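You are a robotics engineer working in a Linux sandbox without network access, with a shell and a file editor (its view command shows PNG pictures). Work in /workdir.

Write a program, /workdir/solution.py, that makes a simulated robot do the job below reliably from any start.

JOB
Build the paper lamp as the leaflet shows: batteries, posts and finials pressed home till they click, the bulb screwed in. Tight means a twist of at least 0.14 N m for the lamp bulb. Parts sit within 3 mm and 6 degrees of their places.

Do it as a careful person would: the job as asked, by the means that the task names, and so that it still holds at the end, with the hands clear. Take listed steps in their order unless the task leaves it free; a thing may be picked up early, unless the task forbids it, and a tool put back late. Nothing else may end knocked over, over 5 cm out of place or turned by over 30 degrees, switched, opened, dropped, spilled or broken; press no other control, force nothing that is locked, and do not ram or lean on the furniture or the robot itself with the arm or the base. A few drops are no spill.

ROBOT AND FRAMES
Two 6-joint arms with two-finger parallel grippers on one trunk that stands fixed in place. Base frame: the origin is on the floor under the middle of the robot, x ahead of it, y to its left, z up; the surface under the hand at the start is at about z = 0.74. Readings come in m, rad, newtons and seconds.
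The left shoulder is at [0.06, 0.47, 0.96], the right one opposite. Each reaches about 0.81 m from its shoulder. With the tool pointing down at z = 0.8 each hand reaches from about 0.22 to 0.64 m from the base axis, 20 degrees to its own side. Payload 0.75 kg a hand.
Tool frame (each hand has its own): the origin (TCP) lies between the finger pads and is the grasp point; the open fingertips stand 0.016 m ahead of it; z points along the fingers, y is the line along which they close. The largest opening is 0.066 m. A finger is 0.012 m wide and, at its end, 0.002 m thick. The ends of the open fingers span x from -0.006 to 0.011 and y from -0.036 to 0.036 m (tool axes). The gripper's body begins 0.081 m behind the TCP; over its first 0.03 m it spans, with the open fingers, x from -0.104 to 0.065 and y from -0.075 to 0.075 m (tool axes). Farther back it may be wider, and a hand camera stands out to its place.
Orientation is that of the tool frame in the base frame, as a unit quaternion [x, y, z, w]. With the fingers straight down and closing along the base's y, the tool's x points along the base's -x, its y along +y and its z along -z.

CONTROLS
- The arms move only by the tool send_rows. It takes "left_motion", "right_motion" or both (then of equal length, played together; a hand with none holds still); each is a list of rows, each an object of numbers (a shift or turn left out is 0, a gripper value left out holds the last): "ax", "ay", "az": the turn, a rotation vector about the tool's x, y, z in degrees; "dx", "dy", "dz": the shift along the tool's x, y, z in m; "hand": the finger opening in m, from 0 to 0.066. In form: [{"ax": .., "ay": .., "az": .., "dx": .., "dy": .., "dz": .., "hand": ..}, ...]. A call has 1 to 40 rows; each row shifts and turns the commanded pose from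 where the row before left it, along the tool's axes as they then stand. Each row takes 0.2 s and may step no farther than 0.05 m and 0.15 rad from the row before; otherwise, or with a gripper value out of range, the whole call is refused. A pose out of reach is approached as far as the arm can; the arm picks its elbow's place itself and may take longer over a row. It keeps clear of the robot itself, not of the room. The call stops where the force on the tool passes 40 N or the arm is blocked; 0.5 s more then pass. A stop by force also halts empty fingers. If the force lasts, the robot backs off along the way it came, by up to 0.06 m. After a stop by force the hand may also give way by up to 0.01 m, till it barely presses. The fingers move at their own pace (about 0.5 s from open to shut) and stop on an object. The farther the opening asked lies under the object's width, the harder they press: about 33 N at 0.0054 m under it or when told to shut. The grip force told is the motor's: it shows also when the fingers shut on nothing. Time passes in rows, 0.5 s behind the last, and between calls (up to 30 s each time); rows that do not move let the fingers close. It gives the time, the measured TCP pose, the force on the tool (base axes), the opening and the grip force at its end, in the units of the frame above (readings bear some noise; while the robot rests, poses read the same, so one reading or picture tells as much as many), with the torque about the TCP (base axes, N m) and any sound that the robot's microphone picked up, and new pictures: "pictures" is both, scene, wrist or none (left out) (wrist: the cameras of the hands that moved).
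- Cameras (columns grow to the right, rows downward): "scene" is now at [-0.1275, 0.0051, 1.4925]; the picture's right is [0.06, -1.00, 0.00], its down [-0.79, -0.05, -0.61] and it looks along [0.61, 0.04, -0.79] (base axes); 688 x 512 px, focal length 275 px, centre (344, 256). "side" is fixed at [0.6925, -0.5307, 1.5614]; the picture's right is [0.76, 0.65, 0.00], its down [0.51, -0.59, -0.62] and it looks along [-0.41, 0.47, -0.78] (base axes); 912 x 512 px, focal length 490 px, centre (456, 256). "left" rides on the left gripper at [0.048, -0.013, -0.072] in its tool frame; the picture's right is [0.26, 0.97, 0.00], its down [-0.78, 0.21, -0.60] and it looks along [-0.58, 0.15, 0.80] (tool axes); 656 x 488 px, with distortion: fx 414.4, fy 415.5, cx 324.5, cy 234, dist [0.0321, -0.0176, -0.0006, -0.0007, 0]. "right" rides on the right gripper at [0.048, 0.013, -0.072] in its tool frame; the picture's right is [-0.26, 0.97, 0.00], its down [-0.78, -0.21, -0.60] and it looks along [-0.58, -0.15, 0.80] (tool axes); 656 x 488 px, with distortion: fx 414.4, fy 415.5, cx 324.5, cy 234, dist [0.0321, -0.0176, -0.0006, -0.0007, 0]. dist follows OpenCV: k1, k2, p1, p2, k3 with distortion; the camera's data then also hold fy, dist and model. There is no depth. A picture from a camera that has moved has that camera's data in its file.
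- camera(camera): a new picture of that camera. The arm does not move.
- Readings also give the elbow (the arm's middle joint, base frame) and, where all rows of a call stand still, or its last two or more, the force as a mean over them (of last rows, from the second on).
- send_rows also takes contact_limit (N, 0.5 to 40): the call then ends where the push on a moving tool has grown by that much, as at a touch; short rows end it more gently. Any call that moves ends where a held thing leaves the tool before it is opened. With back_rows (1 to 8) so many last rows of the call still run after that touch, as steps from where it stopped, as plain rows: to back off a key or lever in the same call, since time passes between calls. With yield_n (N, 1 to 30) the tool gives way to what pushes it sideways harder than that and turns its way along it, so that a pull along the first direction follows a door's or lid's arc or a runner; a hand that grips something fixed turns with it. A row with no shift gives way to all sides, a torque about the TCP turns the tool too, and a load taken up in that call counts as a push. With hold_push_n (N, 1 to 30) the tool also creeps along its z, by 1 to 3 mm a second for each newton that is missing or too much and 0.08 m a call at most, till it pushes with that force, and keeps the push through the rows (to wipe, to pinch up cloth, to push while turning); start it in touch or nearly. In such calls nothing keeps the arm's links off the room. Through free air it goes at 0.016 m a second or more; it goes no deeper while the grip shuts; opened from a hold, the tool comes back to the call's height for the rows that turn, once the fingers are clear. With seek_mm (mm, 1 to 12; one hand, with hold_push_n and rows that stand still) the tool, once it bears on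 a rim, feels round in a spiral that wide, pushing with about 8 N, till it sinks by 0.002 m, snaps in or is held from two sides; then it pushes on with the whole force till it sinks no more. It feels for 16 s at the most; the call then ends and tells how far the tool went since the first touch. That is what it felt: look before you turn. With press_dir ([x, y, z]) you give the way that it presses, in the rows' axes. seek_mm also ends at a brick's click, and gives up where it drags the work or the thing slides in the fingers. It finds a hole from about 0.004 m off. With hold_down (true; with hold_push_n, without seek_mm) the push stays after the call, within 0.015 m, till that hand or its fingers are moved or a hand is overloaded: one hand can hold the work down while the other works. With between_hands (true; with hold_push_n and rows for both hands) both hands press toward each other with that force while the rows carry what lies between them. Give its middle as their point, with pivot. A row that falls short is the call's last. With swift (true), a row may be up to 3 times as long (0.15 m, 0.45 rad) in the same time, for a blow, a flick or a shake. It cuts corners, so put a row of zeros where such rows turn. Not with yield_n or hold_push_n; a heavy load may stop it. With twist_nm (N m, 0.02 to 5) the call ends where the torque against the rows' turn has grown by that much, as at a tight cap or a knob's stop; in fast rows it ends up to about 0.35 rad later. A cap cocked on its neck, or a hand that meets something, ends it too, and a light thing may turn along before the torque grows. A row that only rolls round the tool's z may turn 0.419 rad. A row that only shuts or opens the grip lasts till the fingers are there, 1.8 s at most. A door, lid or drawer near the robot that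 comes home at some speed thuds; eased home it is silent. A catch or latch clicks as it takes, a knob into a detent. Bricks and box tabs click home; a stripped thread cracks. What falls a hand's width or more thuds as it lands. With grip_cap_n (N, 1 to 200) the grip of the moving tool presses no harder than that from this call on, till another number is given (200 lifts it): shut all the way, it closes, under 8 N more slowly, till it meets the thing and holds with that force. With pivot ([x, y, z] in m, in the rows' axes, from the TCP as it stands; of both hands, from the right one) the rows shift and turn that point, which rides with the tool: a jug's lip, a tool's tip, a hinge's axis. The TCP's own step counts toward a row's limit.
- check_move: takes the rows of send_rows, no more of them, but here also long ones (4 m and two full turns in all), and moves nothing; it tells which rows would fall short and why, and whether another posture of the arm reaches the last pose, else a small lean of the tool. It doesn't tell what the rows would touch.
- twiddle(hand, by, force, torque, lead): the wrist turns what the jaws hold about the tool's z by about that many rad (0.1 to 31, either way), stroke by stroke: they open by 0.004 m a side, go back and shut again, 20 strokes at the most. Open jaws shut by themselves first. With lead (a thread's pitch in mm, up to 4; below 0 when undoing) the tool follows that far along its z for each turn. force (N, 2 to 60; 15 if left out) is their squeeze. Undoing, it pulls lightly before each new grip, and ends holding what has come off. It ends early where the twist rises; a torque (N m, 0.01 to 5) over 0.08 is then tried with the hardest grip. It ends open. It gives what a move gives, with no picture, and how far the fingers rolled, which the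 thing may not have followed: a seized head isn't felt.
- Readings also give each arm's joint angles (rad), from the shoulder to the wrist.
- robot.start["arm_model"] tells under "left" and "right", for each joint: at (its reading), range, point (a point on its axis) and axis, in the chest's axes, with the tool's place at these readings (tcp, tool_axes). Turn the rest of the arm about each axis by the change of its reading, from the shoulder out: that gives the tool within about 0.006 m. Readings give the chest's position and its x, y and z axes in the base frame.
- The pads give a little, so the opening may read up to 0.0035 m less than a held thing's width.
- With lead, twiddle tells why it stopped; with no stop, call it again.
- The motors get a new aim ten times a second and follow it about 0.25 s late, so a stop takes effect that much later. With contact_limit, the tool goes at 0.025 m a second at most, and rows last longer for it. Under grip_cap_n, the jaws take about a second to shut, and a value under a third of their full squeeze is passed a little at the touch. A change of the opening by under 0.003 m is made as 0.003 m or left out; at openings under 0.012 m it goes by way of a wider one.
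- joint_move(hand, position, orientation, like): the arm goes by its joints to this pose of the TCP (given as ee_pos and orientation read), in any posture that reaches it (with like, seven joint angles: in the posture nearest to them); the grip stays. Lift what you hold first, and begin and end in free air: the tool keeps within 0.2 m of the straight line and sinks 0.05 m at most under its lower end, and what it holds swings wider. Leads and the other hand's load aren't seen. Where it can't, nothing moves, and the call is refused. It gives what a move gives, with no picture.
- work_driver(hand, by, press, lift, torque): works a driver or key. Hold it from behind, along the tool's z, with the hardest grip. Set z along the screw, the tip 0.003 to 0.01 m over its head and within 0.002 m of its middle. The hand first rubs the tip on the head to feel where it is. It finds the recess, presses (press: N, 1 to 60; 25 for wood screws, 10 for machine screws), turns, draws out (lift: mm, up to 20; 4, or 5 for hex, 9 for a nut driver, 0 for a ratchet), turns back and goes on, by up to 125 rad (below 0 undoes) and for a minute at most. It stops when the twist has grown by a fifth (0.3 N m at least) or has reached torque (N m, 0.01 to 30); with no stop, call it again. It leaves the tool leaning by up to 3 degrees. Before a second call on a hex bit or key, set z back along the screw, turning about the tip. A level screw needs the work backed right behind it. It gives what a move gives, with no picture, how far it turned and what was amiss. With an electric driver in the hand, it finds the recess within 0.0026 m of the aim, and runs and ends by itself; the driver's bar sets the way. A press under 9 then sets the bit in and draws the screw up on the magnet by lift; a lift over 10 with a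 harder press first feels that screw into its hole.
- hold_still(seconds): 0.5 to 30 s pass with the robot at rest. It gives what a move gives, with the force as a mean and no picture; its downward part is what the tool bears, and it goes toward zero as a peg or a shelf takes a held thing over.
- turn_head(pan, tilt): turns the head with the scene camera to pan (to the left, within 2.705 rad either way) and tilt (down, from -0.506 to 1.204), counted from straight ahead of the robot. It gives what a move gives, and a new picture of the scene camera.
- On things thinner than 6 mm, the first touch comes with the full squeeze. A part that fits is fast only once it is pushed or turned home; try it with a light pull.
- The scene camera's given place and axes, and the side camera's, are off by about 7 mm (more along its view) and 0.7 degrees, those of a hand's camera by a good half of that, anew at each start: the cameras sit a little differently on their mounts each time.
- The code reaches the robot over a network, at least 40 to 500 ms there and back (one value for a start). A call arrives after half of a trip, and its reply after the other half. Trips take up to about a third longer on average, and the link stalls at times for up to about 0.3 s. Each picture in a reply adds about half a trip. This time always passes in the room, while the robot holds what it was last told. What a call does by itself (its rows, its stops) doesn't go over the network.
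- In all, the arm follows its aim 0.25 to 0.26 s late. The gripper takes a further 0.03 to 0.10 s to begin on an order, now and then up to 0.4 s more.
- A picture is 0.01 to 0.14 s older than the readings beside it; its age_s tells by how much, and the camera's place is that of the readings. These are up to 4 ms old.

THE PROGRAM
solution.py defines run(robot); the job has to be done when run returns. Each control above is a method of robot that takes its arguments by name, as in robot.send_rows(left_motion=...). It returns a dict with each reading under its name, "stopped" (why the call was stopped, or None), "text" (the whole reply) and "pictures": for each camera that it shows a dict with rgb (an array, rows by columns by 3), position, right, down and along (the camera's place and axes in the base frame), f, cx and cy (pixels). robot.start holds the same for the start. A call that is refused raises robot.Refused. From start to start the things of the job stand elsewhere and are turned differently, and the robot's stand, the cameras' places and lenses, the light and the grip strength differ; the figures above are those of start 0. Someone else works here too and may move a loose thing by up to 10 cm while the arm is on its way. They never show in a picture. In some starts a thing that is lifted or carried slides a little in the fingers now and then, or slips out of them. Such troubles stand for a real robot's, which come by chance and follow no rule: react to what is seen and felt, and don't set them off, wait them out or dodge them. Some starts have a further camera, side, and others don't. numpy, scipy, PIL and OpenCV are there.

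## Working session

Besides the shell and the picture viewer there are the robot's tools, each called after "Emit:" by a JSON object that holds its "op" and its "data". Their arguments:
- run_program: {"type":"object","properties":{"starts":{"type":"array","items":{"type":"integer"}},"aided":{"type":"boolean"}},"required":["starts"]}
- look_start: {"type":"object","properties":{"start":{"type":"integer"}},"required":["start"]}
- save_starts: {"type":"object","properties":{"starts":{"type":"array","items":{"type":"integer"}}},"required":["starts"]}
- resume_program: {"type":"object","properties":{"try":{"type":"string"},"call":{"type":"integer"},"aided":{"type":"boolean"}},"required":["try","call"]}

Start 0 reads:
clock: 0.0
left_ee_pos: [0.3198, 0.1515, 1.0354]
left_orientation: [0.001, 1.0, 0.004, -0.004]
left_force: [0.0, 0.2, 0.9]
left_wrist_torque: [0.05, -0.02, 0.01]
left_grip_width: 0.066
left_grip_force: 0.1
left_joint angles: [0.887, 0.185, 0.0, 1.415, 0.002, 1.555, 0.883]
left_elbow: [0.1319, 0.3822, 1.2441]
right_ee_pos: [0.3172, -0.158, 1.0533]
right_orientation: [0.0, 1.0, -0.003, -0.004]
right_force: [0.1, 0.8, 0.8]
right_wrist_torque: [0.0, -0.05, -0.01]
right_grip_width: 0.066
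right_grip_force: 0.0
right_joint angles: [0.881, 0.159, 0.0, 1.391, 0.002, 1.6, 0.88]
right_elbow: [0.1281, -0.3879, 1.247]
chest position: [0.0001, 0.0001, 0.9599]
chest axes: [[1.0, -0.0004, 0.0], [0.0004, 1.0, 0.0], [0.0, 0.0, 1.0]]
head pan, tilt: [0.063, 0.915]
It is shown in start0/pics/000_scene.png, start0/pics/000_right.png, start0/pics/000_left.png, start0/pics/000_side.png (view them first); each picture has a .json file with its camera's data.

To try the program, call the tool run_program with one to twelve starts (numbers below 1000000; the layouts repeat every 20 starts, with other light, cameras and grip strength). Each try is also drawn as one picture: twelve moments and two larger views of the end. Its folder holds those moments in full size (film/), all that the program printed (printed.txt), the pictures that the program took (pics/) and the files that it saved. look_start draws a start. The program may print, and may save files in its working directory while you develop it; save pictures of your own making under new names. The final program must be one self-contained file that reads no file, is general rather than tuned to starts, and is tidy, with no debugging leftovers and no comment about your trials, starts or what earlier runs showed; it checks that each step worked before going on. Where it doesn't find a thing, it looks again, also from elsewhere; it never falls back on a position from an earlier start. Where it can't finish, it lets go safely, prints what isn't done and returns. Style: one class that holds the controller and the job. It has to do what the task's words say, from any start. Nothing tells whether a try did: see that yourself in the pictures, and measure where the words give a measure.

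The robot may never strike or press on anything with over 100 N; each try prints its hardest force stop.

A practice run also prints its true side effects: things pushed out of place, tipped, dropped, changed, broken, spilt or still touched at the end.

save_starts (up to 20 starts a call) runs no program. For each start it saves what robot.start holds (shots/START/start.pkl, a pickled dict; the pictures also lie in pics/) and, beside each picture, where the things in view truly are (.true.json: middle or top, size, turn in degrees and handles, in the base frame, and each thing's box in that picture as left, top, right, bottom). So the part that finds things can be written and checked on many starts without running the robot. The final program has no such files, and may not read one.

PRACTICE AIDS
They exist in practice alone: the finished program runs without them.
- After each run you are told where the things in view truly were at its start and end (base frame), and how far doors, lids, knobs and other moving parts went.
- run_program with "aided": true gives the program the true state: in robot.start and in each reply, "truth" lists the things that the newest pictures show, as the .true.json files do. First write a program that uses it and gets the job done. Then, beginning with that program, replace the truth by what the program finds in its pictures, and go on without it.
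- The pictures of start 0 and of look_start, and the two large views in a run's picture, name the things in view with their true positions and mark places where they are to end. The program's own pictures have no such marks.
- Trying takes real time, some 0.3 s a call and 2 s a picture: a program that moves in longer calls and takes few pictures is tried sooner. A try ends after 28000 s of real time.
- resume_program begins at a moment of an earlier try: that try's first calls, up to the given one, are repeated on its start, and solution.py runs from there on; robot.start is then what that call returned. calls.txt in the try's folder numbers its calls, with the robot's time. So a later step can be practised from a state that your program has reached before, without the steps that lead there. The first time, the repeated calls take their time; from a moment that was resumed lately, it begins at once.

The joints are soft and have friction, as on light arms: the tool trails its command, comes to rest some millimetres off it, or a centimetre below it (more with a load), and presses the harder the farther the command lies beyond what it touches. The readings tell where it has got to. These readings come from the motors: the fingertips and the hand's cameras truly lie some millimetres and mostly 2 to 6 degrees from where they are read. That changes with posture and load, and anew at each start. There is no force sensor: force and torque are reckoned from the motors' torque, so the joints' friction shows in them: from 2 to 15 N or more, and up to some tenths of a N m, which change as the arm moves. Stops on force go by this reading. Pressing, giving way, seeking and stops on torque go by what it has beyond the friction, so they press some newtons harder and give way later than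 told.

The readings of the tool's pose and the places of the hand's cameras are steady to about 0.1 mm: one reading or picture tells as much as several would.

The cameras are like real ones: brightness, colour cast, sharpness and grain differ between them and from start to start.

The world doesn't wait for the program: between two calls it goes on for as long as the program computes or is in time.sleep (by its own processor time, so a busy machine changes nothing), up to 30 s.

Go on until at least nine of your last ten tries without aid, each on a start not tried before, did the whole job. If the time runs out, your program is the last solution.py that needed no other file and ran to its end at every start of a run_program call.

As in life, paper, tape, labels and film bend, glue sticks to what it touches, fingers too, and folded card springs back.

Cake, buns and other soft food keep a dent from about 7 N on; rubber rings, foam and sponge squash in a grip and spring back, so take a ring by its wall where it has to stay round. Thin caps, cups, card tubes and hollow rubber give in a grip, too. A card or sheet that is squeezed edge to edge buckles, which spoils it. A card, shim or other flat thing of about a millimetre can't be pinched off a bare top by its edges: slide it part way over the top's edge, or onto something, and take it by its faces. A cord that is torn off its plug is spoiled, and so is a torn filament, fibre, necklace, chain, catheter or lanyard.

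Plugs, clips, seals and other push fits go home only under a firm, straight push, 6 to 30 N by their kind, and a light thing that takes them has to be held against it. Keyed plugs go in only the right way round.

```bash
cd /workdir; ls -laR . | head -50; cat start0/pics/*.json; nproc; free -g; python3 -c "import cv2, scipy, numpy; print(cv2.__version__, scipy.__version__, numpy.__version__)"; python3 --version
```

```text
.:
total 16
drwxr-xr-x  4 agent agent 4096 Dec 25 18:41 .
drwxr-xr-x 22 root  root  4096 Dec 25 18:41 ..
drwxr-xr-x  2 agent agent 4096 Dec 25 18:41 pics
drwxr-xr-x  3 agent agent 4096 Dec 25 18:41 start0

./pics:
total 8
drwxr-xr-x 2 agent agent 4096 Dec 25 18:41 .
drwxr-xr-x 4 agent agent 4096 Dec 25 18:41 ..

./start0:
total 12
drwxr-xr-x 3 agent agent 4096 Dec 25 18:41 .
drwxr-xr-x 4 agent agent 4096 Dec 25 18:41 ..
drwxr-xr-x 2 agent agent 4096 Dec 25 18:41 pics

./start0/pics:
total 2000
drwxr-xr-x 2 agent agent   4096 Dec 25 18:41 .
drwxr-xr-x 3 agent agent   4096 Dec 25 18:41 ..
-rw-r--r-- 1 agent agent    278 Jan  1  1970 000_left.json
-rw-r--r-- 1 agent agent 426210 Jan  1  1970 000_left.png
-rw-r--r-- 1 agent agent    275 Jan  1  1970 000_right.json
-rw-r--r-- 1 agent agent 410725 Jan  1  1970 000_right.png
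-rw-r--r-- 1 agent agent    195 Jan  1  1970 000_scene.json
-rw-r--r-- 1 agent agent 550447 Jan  1  1970 000_scene.png
-rw-r--r-- 1 agent agent    197 Jan  1  1970 000_side.json
-rw-r--r-- 1 agent agent 622926 Jan  1  1970 000_side.png
{"position": [0.2734, 0.1381, 1.1079], "right": [-0.2558, 0.9666, 0.0101], "down": [0.7813, 0.2006, 0.5909], "along": [0.5693, 0.1591, -0.8066], "f": 414.4, "cx": 324.5, "cy": 234.0, "fy": 415.5, "dist": [0.0321, -0.0176, -0.0006, -0.0007, 0], "model": "radial", "age_s": 0.027}{"position": [0.2696, -0.1436, 1.1263], "right": [0.2537, 0.9672, -0.0092], "down": [0.78, -0.199, 0.5933], "along": [0.572, -0.1576, -0.805], "f": 414.4, "cx": 324.5, "cy": 234.0, "fy": 415.5, "dist": [0.0321, -0.0176, -0.0006, -0.0007, 0], "model": "radial", "age_s": 0.02}{"position": [-0.1275, 0.0051, 1.4925], "right": [0.0631, -0.998, 0.0], "down": [-0.7906, -0.05, -0.6102], "along": [0.609, 0.0385, -0.7922], "f": 275.4, "cx": 344.0, "cy": 256.0, "age_s": 0.038}{"position": [0.6925, -0.5307, 1.5614], "right": [0.7574, 0.653, 0.0], "down": [0.5121, -0.5939, -0.6205], "along": [-0.4052, 0.4699, -0.7842], "f": 490.5, "cx": 456.0, "cy": 256.0, "age_s": 0.066}2
               total        used        free      shared  buff/cache   available
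Mem:               3           0           3           0           0           3
Swap:              0           0           0
4.12.0 1.16.1 2.3.5
Python 3.13.15
```

View /workdir/start0/pics/000_scene.png

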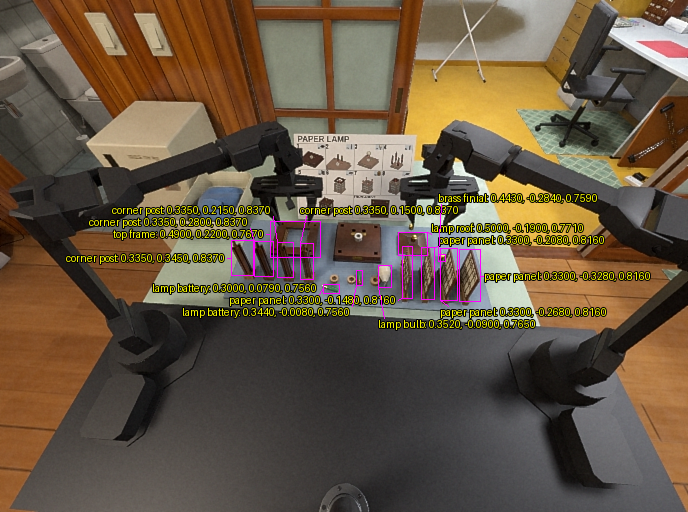

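View /workdir/start0/pics/000_right.png

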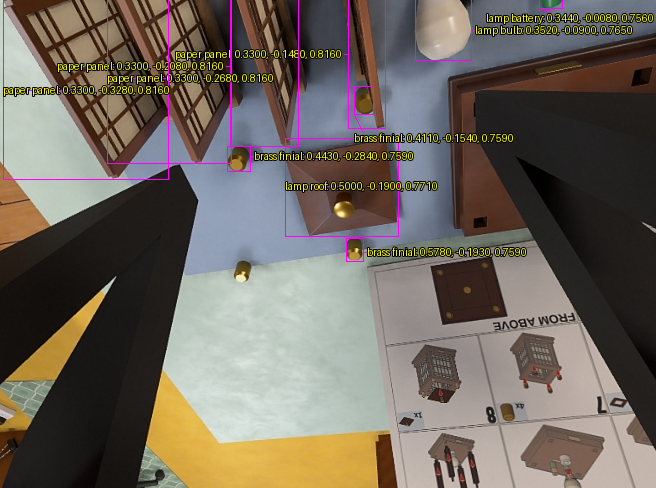

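View /workdir/start0/pics/000_left.png

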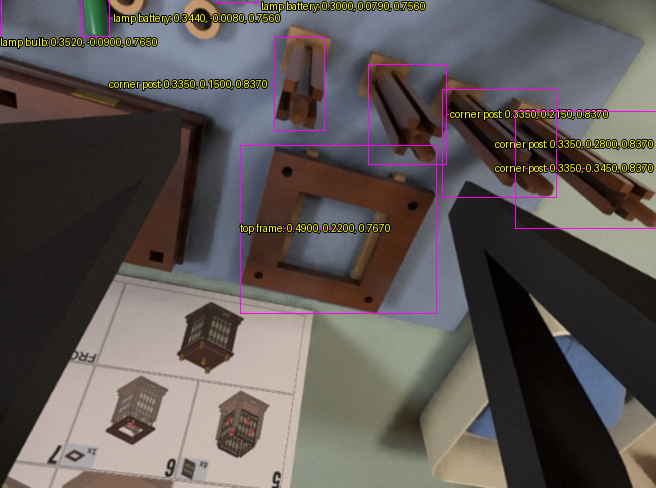

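View /workdir/start0/pics/000_side.png

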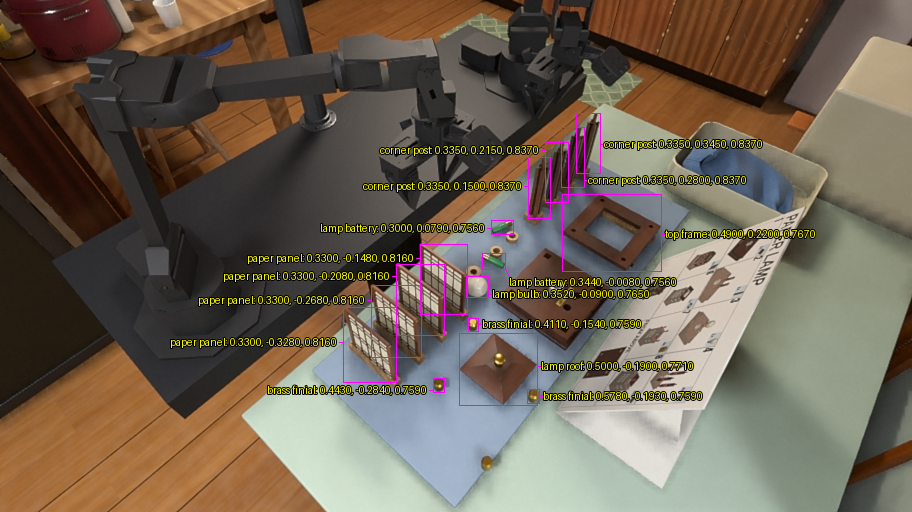

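Emit:
{"op": "save_starts", "data": {"starts": [0,1,2,3,4,5,6,7,8,9,10,11,12,13,14,15,16,17,18,19]}}

```text
shots/0: start.pkl, pics/000_scene.true.json, pics/000_right.true.json, pics/000_left.true.json, pics/000_side.true.json
shots/1: start.pkl, pics/000_scene.true.json, pics/000_right.true.json, pics/000_left.true.json, pics/000_side.true.json
shots/2: start.pkl, pics/000_scene.true.json, pics/000_right.true.json, pics/000_left.true.json, pics/000_side.true.json
shots/3: start.pkl, pics/000_scene.true.json, pics/000_right.true.json, pics/000_left.true.json, pics/000_side.true.json
shots/4: start.pkl, pics/000_scene.true.json, pics/000_right.true.json, pics/000_left.true.json, pics/000_side.true.json
shots/5: start.pkl, pics/000_scene.true.json, pics/000_right.true.json, pics/000_left.true.json, pics/000_side.true.json
shots/6: start.pkl, pics/000_scene.true.json, pics/000_right.true.json, pics/000_left.true.json, pics/000_side.true.json
shots/7: start.pkl, pics/000_scene.true.json, pics/000_right.true.json, pics/000_left.true.json, pics/000_side.true.json
shots/8: start.pkl, pics/000_scene.true.json, pics/000_right.true.json, pics/000_left.true.json, pics/000_side.true.json
shots/9: start.pkl, pics/000_scene.true.json, pics/000_right.true.json, pics/000_left.true.json, pics/000_side.true.json
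shots/10: start.pkl, pics/000_scene.true.json, pics/000_right.true.json, pics/000_left.true.json, pics/000_side.true.json
shots/11: start.pkl, pics/000_scene.true.json, pics/000_right.true.json, pics/000_left.true.json, pics/000_side.true.json
shots/12: start.pkl, pics/000_scene.true.json, pics/000_right.true.json, pics/000_left.true.json, pics/000_side.true.json
shots/13: start.pkl, pics/000_scene.true.json, pics/000_right.true.json, pics/000_left.true.json, pics/000_side.true.json
shots/14: start.pkl, pics/000_scene.true.json, pics/000_right.true.json, pics/000_left.true.json, pics/000_side.true.json
shots/15: start.pkl, pics/000_scene.true.json, pics/000_right.true.json, pics/000_left.true.json, pics/000_side.true.json
shots/16: start.pkl, pics/000_scene.true.json, pics/000_right.true.json, pics/000_left.true.json, pics/000_side.true.json
shots/17: start.pkl, pics/000_scene.true.json, pics/000_right.true.json, pics/000_left.true.json, pics/000_side.true.json
shots/18: start.pkl, pics/000_scene.true.json, pics/000_right.true.json, pics/000_left.true.json, pics/000_side.true.json
shots/19: start.pkl, pics/000_scene.true.json, pics/000_right.true.json, pics/000_left.true.json, pics/000_side.true.json
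```

Emit:
{"op": "look_start", "data": {"start": 1}}

```text
clock: 0.0
left_ee_pos: [0.2887, 0.0313, 1.0418]
left_orientation: [0.0, 1.0, 0.007, -0.003]
left_force: [0.3, -1.0, 0.2]
left_wrist_torque: [-0.02, 0.01, 0.02]
left_grip_width: 0.0661
left_grip_force: 0.2
left_joint angles: [1.091, 0.527, 0.0, 0.869, 0.0, 1.761, 1.089]
left_elbow: [0.1541, 0.291, 1.1891]
right_ee_pos: [0.461, -0.3559, 0.9951]
right_orientation: [-0.001, 1.0, -0.002, -0.004]
right_force: [-0.2, -0.1, -0.7]
right_wrist_torque: [-0.04, 0.06, 0.04]
right_grip_width: 0.0661
right_grip_force: 0.2
right_joint angles: [0.278, 0.216, 0.0, 1.506, -0.002, 1.429, 0.276]
right_elbow: [0.1782, -0.4358, 1.24]
chest position: [0.0001, -0.0, 0.9601]
chest axes: [[1.0, 0.0, 0.0], [0.0, 1.0, 0.0], [0.0, 0.0, 1.0]]
head pan, tilt: [-0.182, 0.785]
pictures: runs/002_start1/pics/000_scene.png, runs/002_start1/pics/000_right.png, runs/002_start1/pics/000_left.png, runs/002_start1/pics/000_side.png
```

```bash
cd /workdir; ls shots/0 shots/0/pics; for f in shots/0/pics/*.true.json; do echo $f; cat $f; echo; done; python3 -c "
import pickle
s=pickle.load(open('shots/0/start.pkl','rb'))
for k,v in s.items():
    if k=='pictures':
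        for c,p in v.items(): print(c,{a:(b if a!='rgb' else b.shape) for a,b in p.items()})
    else: print(k,v)
"
```

```text
shots/0:
pics
start.pkl

shots/0/pics:
000_left.json
000_left.png
000_left.true.json
000_right.json
000_right.png
000_right.true.json
000_scene.json
000_scene.png
000_scene.true.json
000_side.json
000_side.png
000_side.true.json
shots/0/pics/000_left.true.json
{"time_s": 0.0, "things": [{"name": "paper panel", "centre": [0.33, -0.148, 0.816], "size": [0.108, 0.005, 0.134], "yaw": 0.0, "tilt": 2, "foot_top_z": [0.749, 0.883]}, {"name": "paper panel", "centre": [0.33, -0.208, 0.816], "size": [0.108, 0.005, 0.134], "yaw": 0.0, "tilt": 2, "foot_top_z": [0.749, 0.883]}, {"name": "paper panel", "centre": [0.33, -0.268, 0.816], "size": [0.108, 0.005, 0.134], "yaw": 0.0, "tilt": 2, "foot_top_z": [0.749, 0.883]}, {"name": "paper panel", "centre": [0.33, -0.328, 0.816], "size": [0.108, 0.005, 0.134], "yaw": 0.0, "tilt": 2, "foot_top_z": [0.749, 0.883]}, {"name": "top frame", "centre": [0.49, 0.22, 0.767], "size": [0.152, 0.152, 0.012], "yaw": -90.0, "tilt": 0, "foot_top_z": [0.761, 0.773], "box": [240, 145, 436, 313]}, {"name": "lamp roof", "centre": [0.5, -0.19, 0.771], "size": [0.098, 0.098, 0.044], "yaw": -90.0, "tilt": 0, "foot_top_z": [0.749, 0.793]}, {"name": "lamp battery", "centre": [0.3, 0.079, 0.756], "size": [0.014, 0.014, 0.05], "yaw": -19.0, "tilt": 90, "foot_top_z": [0.748, 0.764], "box": [216, -22, 257, 2]}, {"name": "lamp battery", "centre": [0.344, -0.008, 0.756], "size": [0.014, 0.014, 0.05], "yaw": -82.0, "tilt": 90, "foot_top_z": [0.748, 0.764], "box": [81, -23, 109, 36]}, {"name": "lamp bulb", "centre": [0.352, -0.09, 0.765], "size": [0.04, 0.04, 0.07], "yaw": 142.0, "tilt": 73, "foot_top_z": [0.731, 0.799], "box": [-20, -23, 1, 26]},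 {"name": "corner post", "centre": [0.335, 0.15, 0.837], "size": [0.02, 0.02, 0.175], "yaw": -90.0, "tilt": 0, "foot_top_z": [0.75, 0.925], "box": [274, 37, 324, 130]}, {"name": "brass finial", "centre": [0.443, -0.284, 0.759], "size": [0.018, 0.018, 0.021], "yaw": 18.0, "tilt": 0, "foot_top_z": [0.749, 0.77]}, {"name": "corner post", "centre": [0.335, 0.215, 0.837], "size": [0.02, 0.02, 0.175], "yaw": -90.0, "tilt": 0, "foot_top_z": [0.75, 0.925], "box": [368, 64, 446, 164]}, {"name": "brass finial", "centre": [0.578, -0.193, 0.759], "size": [0.018, 0.018, 0.021], "yaw": 75.0, "tilt": 0, "foot_top_z": [0.749, 0.77]}, {"name": "corner post", "centre": [0.335, 0.28, 0.837], "size": [0.02, 0.02, 0.175], "yaw": -90.0, "tilt": 0, "foot_top_z": [0.75, 0.925], "box": [442, 89, 556, 197]}, {"name": "brass finial", "centre": [0.411, -0.154, 0.759], "size": [0.018, 0.018, 0.021], "yaw": -73.0, "tilt": 0, "foot_top_z": [0.749, 0.77]}, {"name": "corner post", "centre": [0.335, 0.345, 0.837], "size": [0.02, 0.02, 0.175], "yaw": -90.0, "tilt": 0, "foot_top_z": [0.75, 0.925], "box": [515, 111, 661, 228]}]}
shots/0/pics/000_right.true.json
{"time_s": 0.0, "things": [{"name": "paper panel", "centre": [0.33, -0.148, 0.816], "size": [0.108, 0.005, 0.134], "yaw": 0.0, "tilt": 2, "foot_top_z": [0.749, 0.883], "box": [348, -22, 385, 128]}, {"name": "paper panel", "centre": [0.33, -0.208, 0.816], "size": [0.108, 0.005, 0.134], "yaw": 0.0, "tilt": 2, "foot_top_z": [0.749, 0.883], "box": [230, -22, 298, 146]}, {"name": "paper panel", "centre": [0.33, -0.268, 0.816], "size": [0.108, 0.005, 0.134], "yaw": 0.0, "tilt": 2, "foot_top_z": [0.749, 0.883], "box": [107, -23, 231, 163]}, {"name": "paper panel", "centre": [0.33, -0.328, 0.816], "size": [0.108, 0.005, 0.134], "yaw": 0.0, "tilt": 2, "foot_top_z":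 [0.749, 0.883], "box": [3, -23, 168, 179]}, {"name": "top frame", "centre": [0.49, 0.22, 0.767], "size": [0.152, 0.152, 0.012], "yaw": -90.0, "tilt": 0, "foot_top_z": [0.761, 0.773]}, {"name": "lamp roof", "centre": [0.5, -0.19, 0.771], "size": [0.098, 0.098, 0.044], "yaw": -90.0, "tilt": 0, "foot_top_z": [0.749, 0.793], "box": [285, 138, 398, 236]}, {"name": "lamp battery", "centre": [0.3, 0.079, 0.756], "size": [0.014, 0.014, 0.05], "yaw": -19.0, "tilt": 90, "foot_top_z": [0.748, 0.764]}, {"name": "lamp battery", "centre": [0.344, -0.008, 0.756], "size": [0.014, 0.014, 0.05], "yaw": -82.0, "tilt": 90, "foot_top_z": [0.748, 0.764], "box": [539, -23, 562, 8]}, {"name": "lamp bulb", "centre": [0.352, -0.09, 0.765], "size": [0.04, 0.04, 0.07], "yaw": 142.0, "tilt": 73, "foot_top_z": [0.731, 0.799], "box": [415, -22, 471, 60]}, {"name": "corner post", "centre": [0.335, 0.15, 0.837], "size": [0.02, 0.02, 0.175], "yaw": -90.0, "tilt": 0, "foot_top_z": [0.75, 0.925]}, {"name": "brass finial", "centre": [0.443, -0.284, 0.759], "size": [0.018, 0.018, 0.021], "yaw": 18.0, "tilt": 0, "foot_top_z": [0.749, 0.77], "box": [227, 146, 250, 171]}, {"name": "corner post", "centre": [0.335, 0.215, 0.837], "size": [0.02, 0.02, 0.175], "yaw": -90.0, "tilt": 0, "foot_top_z": [0.75, 0.925]}, {"name": "brass finial", "centre": [0.578, -0.193, 0.759], "size": [0.018, 0.018, 0.021], "yaw": 75.0, "tilt": 0, "foot_top_z": [0.749, 0.77], "box": [346, 238, 363, 261]}, {"name": "corner post", "centre": [0.335, 0.28, 0.837], "size": [0.02, 0.02, 0.175], "yaw": -90.0, "tilt": 0, "foot_top_z": [0.75, 0.925]}, {"name": "brass finial", "centre": [0.411, -0.154, 0.759], "size": [0.018, 0.018, 0.021], "yaw": -73.0, "tilt": 0, "foot_top_z": [0.749, 0.77], "box": [354, 86, 373, 114]}, {"name": "corner post",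 "centre": [0.335, 0.345, 0.837], "size": [0.02, 0.02, 0.175], "yaw": -90.0, "tilt": 0, "foot_top_z": [0.75, 0.925]}]}
shots/0/pics/000_scene.true.json
{"time_s": 0.0, "things": [{"name": "paper panel", "centre": [0.33, -0.148, 0.816], "size": [0.108, 0.005, 0.134], "yaw": 0.0, "tilt": 2, "foot_top_z": [0.749, 0.883], "box": [402, 246, 412, 298]}, {"name": "paper panel", "centre": [0.33, -0.208, 0.816], "size": [0.108, 0.005, 0.134], "yaw": 0.0, "tilt": 2, "foot_top_z": [0.749, 0.883], "box": [421, 247, 434, 299]}, {"name": "paper panel", "centre": [0.33, -0.268, 0.816], "size": [0.108, 0.005, 0.134], "yaw": 0.0, "tilt": 2, "foot_top_z": [0.749, 0.883], "box": [440, 248, 457, 300]}, {"name": "paper panel", "centre": [0.33, -0.328, 0.816], "size": [0.108, 0.005, 0.134], "yaw": 0.0, "tilt": 2, "foot_top_z": [0.749, 0.883], "box": [459, 249, 480, 301]}, {"name": "top frame", "centre": [0.49, 0.22, 0.767], "size": [0.152, 0.152, 0.012], "yaw": -90.0, "tilt": 0, "foot_top_z": [0.761, 0.773], "box": [270, 221, 320, 257]}, {"name": "lamp roof", "centre": [0.5, -0.19, 0.771], "size": [0.098, 0.098, 0.044], "yaw": -90.0, "tilt": 0, "foot_top_z": [0.749, 0.793], "box": [398, 232, 427, 255]}, {"name": "lamp battery", "centre": [0.3, 0.079, 0.756], "size": [0.014, 0.014, 0.05], "yaw": -19.0, "tilt": 90, "foot_top_z": [0.748, 0.764], "box": [323, 284, 339, 293]}, {"name": "lamp battery", "centre": [0.344, -0.008, 0.756], "size": [0.014, 0.014, 0.05], "yaw": -82.0, "tilt": 90, "foot_top_z": [0.748, 0.764], "box": [356, 270, 362, 285]}, {"name": "lamp bulb", "centre": [0.352, -0.09, 0.765], "size": [0.04, 0.04, 0.07], "yaw": 142.0, "tilt": 73, "foot_top_z": [0.731, 0.799], "box": [378, 265, 391, 287]}, {"name": "corner post", "centre": [0.335, 0.15, 0.837], "size": [0.02, 0.02, 0.175],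 "yaw": -90.0, "tilt": 0, "foot_top_z": [0.75, 0.925], "box": [300, 243, 313, 279]}, {"name": "brass finial", "centre": [0.443, -0.284, 0.759], "size": [0.018, 0.018, 0.021], "yaw": 18.0, "tilt": 0, "foot_top_z": [0.749, 0.77], "box": [438, 254, 445, 261]}, {"name": "corner post", "centre": [0.335, 0.215, 0.837], "size": [0.02, 0.02, 0.175], "yaw": -90.0, "tilt": 0, "foot_top_z": [0.75, 0.925], "box": [277, 242, 293, 277]}, {"name": "brass finial", "centre": [0.578, -0.193, 0.759], "size": [0.018, 0.018, 0.021], "yaw": 75.0, "tilt": 0, "foot_top_z": [0.749, 0.77]}, {"name": "corner post", "centre": [0.335, 0.28, 0.837], "size": [0.02, 0.02, 0.175], "yaw": -90.0, "tilt": 0, "foot_top_z": [0.75, 0.925], "box": [254, 241, 273, 276]}, {"name": "brass finial", "centre": [0.411, -0.154, 0.759], "size": [0.018, 0.018, 0.021], "yaw": -73.0, "tilt": 0, "foot_top_z": [0.749, 0.77]}, {"name": "corner post", "centre": [0.335, 0.345, 0.837], "size": [0.02, 0.02, 0.175], "yaw": -90.0, "tilt": 0, "foot_top_z": [0.75, 0.925], "box": [231, 240, 253, 275]}]}
shots/0/pics/000_side.true.json
{"time_s": 0.0, "things": [{"name": "paper panel", "centre": [0.33, -0.148, 0.816], "size": [0.108, 0.005, 0.134], "yaw": 0.0, "tilt": 2, "foot_top_z": [0.749, 0.883], "box": [420, 244, 467, 314]}, {"name": "paper panel", "centre": [0.33, -0.208, 0.816], "size": [0.108, 0.005, 0.134], "yaw": 0.0, "tilt": 2, "foot_top_z": [0.749, 0.883], "box": [396, 264, 444, 335]}, {"name": "paper panel", "centre": [0.33, -0.268, 0.816], "size": [0.108, 0.005, 0.134], "yaw": 0.0, "tilt": 2, "foot_top_z": [0.749, 0.883], "box": [371, 285, 421, 357]}, {"name": "paper panel", "centre": [0.33, -0.328, 0.816], "size": [0.108, 0.005, 0.134], "yaw": 0.0, "tilt": 2, "foot_top_z": [0.749, 0.883], "box": [343, 307, 396, 382]}, {"name":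 "top frame", "centre": [0.49, 0.22, 0.767], "size": [0.152, 0.152, 0.012], "yaw": -90.0, "tilt": 0, "foot_top_z": [0.761, 0.773], "box": [562, 194, 661, 271]}, {"name": "lamp roof", "centre": [0.5, -0.19, 0.771], "size": [0.098, 0.098, 0.044], "yaw": -90.0, "tilt": 0, "foot_top_z": [0.749, 0.793], "box": [459, 333, 537, 405]}, {"name": "lamp battery", "centre": [0.3, 0.079, 0.756], "size": [0.014, 0.014, 0.05], "yaw": -19.0, "tilt": 90, "foot_top_z": [0.748, 0.764], "box": [491, 220, 513, 234]}, {"name": "lamp battery", "centre": [0.344, -0.008, 0.756], "size": [0.014, 0.014, 0.05], "yaw": -82.0, "tilt": 90, "foot_top_z": [0.748, 0.764], "box": [482, 253, 505, 269]}, {"name": "lamp bulb", "centre": [0.352, -0.09, 0.765], "size": [0.04, 0.04, 0.07], "yaw": 142.0, "tilt": 73, "foot_top_z": [0.731, 0.799], "box": [466, 276, 488, 297]}, {"name": "corner post", "centre": [0.335, 0.15, 0.837], "size": [0.02, 0.02, 0.175], "yaw": -90.0, "tilt": 0, "foot_top_z": [0.75, 0.925], "box": [528, 157, 550, 218]}, {"name": "brass finial", "centre": [0.443, -0.284, 0.759], "size": [0.018, 0.018, 0.021], "yaw": 18.0, "tilt": 0, "foot_top_z": [0.749, 0.77], "box": [433, 378, 444, 392]}, {"name": "corner post", "centre": [0.335, 0.215, 0.837], "size": [0.02, 0.02, 0.175], "yaw": -90.0, "tilt": 0, "foot_top_z": [0.75, 0.925], "box": [545, 142, 568, 202]}, {"name": "brass finial", "centre": [0.578, -0.193, 0.759], "size": [0.018, 0.018, 0.021], "yaw": 75.0, "tilt": 0, "foot_top_z": [0.749, 0.77], "box": [527, 389, 539, 403]}, {"name": "corner post", "centre": [0.335, 0.28, 0.837], "size": [0.02, 0.02, 0.175], "yaw": -90.0, "tilt": 0, "foot_top_z": [0.75, 0.925], "box": [561, 127, 584, 187]}, {"name": "brass finial", "centre": [0.411, -0.154, 0.759], "size": [0.018, 0.018, 0.021], "yaw": -73.0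, "tilt": 0, "foot_top_z": [0.749, 0.77], "box": [468, 318, 478, 331]}, {"name": "corner post", "centre": [0.335, 0.345, 0.837], "size": [0.02, 0.02, 0.175], "yaw": -90.0, "tilt": 0, "foot_top_z": [0.75, 0.925], "box": [576, 113, 600, 173]}]}
stopped None
text clock: 0.0
left_ee_pos: [0.3198, 0.1515, 1.0354]
left_orientation: [0.001, 1.0, 0.004, -0.004]
left_force: [0.0, 0.2, 0.9]
left_wrist_torque: [0.05, -0.02, 0.01]
left_grip_width: 0.066
left_grip_force: 0.1
left_joint angles: [0.887, 0.185, 0.0, 1.415, 0.002, 1.555, 0.883]
left_elbow: [0.1319, 0.3822, 1.2441]
right_ee_pos: [0.3172, -0.158, 1.0533]
right_orientation: [0.0, 1.0, -0.003, -0.004]
right_force: [0.1, 0.8, 0.8]
right_wrist_torque: [0.0, -0.05, -0.01]
right_grip_width: 0.066
right_grip_force: 0.0
right_joint angles: [0.881, 0.159, 0.0, 1.391, 0.002, 1.6, 0.88]
right_elbow: [0.1281, -0.3879, 1.247]
chest position: [0.0001, 0.0001, 0.9599]
chest axes: [[1.0, -0.0004, 0.0], [0.0004, 1.0, 0.0], [0.0, 0.0, 1.0]]
head pan, tilt: [0.063, 0.915]
clock 0.0
left_ee_pos [0.3198, 0.1515, 1.0354]
left_orientation [0.001, 1.0, 0.004, -0.004]
left_force [0.0, 0.2, 0.9]
left_wrist_torque [0.05, -0.02, 0.01]
left_grip_width 0.066
left_grip_force 0.1
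left_joint angles [0.887, 0.185, 0.0, 1.415, 0.002, 1.555, 0.883]
left_elbow [0.1319, 0.3822, 1.2441]
right_ee_pos [0.3172, -0.158, 1.0533]
right_orientation [0.0, 1.0, -0.003, -0.004]
right_force [0.1, 0.8, 0.8]
right_wrist_torque [0.0, -0.05, -0.01]
right_grip_width 0.066
right_grip_force 0.0
right_joint angles [0.881, 0.159, 0.0, 1.391, 0.002, 1.6, 0.88]
right_elbow [0.1281, -0.3879, 1.247]
chest position [0.0001, 0.0001, 0.9599]
chest axes [[1.0, -0.0004, 0.0], [0.0004, 1.0, 0.0], [0.0, 0.0, 1.0]]
head pan, tilt [0.063, 0.915]
scene {'position': array([-0.1275,  0.0051,  1.4925]), 'right': array([ 0.0631, -0.998 ,  0.    ]), 'down': array([-0.7906, -0.05  , -0.6102]), 'along': array([ 0.609 ,  0.0385, -0.7922]), 'f': 275.4, 'cx': 344.0, 'cy': 256.0, 'age_s': 0.038, 'rgb': (512, 688, 3)}
right {'position': array([ 0.2696, -0.1436,  1.1263]), 'right': array([ 0.2537,  0.9672, -0.0092]), 'down': array([ 0.78  , -0.199 ,  0.5933]), 'along': array([ 0.572 , -0.1576, -0.805 ]), 'f': 414.4, 'cx': 324.5, 'cy': 234.0, 'fy': 415.5, 'dist': array([ 0.0321, -0.0176, -0.0006, -0.0007,  0.    ]), 'model': 'radial', 'age_s': 0.02, 'rgb': (488, 656, 3)}
left {'position': array([0.2734, 0.1381, 1.1079]), 'right': array([-0.2558,  0.9666,  0.0101]), 'down': array([0.7813, 0.2006, 0.5909]), 'along': array([ 0.5693,  0.1591, -0.8066]), 'f': 414.4, 'cx': 324.5, 'cy': 234.0, 'fy': 415.5, 'dist': array([ 0.0321, -0.0176, -0.0006, -0.0007,  0.    ]), 'model': 'radial', 'age_s': 0.027, 'rgb': (488, 656, 3)}
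side {'position': array([ 0.6925, -0.5307,  1.5614]), 'right': array([0.7574, 0.653 , 0.    ]), 'down': array([ 0.5121, -0.5939, -0.6205]), 'along': array([-0.4052,  0.4699, -0.7842]), 'f': 490.5, 'cx': 456.0, 'cy': 256.0, 'age_s': 0.066, 'rgb': (512, 912, 3)}
arm_model {'left': {'at': [0.88575, 0.18483, 0.0, 1.41529, 0.00209, 1.55456, 0.88331], 'range': [[-3.05433, 3.05433], [-1.81514, 1.22173], [0.0, 0.0], [0.03491, 3.10669], [-3.05433, 3.05433], [-1.8326, 2.19911], [-3.05433, 3.05433]], 'point': [[0.06, 0.47, -0.048], [0.06, 0.47, 0.0], [0.06, 0.47, 0.0], [0.1319, 0.382, 0.2839], [0.2584, 0.2272, 0.2781], [0.3216, 0.1497, 0.2751], [0.3206, 0.1507, 0.1704]], 'axis': [[0.0, 0.0, -1.0], [0.7744, 0.6326, 0.0], [0.0, 0.0, 0.0], [0.7744, 0.6326, 0.0], [-0.6324, 0.7741, 0.0294], [0.7744, 0.6327, -0.002], [0.0098, -0.0088, 0.9999]], 'slides': [False, False, False, False, False, False, False], 'tcp': [0.3197, 0.1515, 0.0754], 'tool_axes': [[-1.0, 0.0016, 0.0091], [0.0017, 1.0, 0.0088], [-0.009, 0.0088, -0.9999]]}, 'right': {'at': [0.88139, 0.15952, 0.0, 1.39068, 0.00105, 1.60117, 0.87982], 'range': [[-3.05433, 3.05433], [-1.81514, 1.22173], [0.0, 0.0], [0.03491, 3.10669], [-3.05433, 3.05433], [-1.8326, 2.19911], [-3.05433, 3.05433]], 'point': [[0.06, -0.47, -0.0481], [0.06, -0.47, 0.0], [0.06, -0.47, 0.0], [0.1277, -0.3879, 0.2867], [0.2549, -0.2336, 0.2908], [0.3185, -0.1564, 0.2929], [0.3178, -0.1571, 0.1882]], 'axis': [[0.0, 0.0, 1.0], [-0.7716, 0.6361, 0.0], [0.0, 0.0, 0.0], [-0.7716, 0.6361, 0.0], [0.6359, 0.7715, 0.0206], [-0.7716, 0.6361, 0.001], [-0.007, -0.0069, -1.0]], 'slides': [False, False, False, False, False, False, False], 'tcp': [0.3172, -0.1578, 0.0932], 'tool_axes': [[-1.0, -0.0008, 0.0062], [-0.0008, 1.0, -0.0069], [-0.0062, -0.0069, -1.0]]}}
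```

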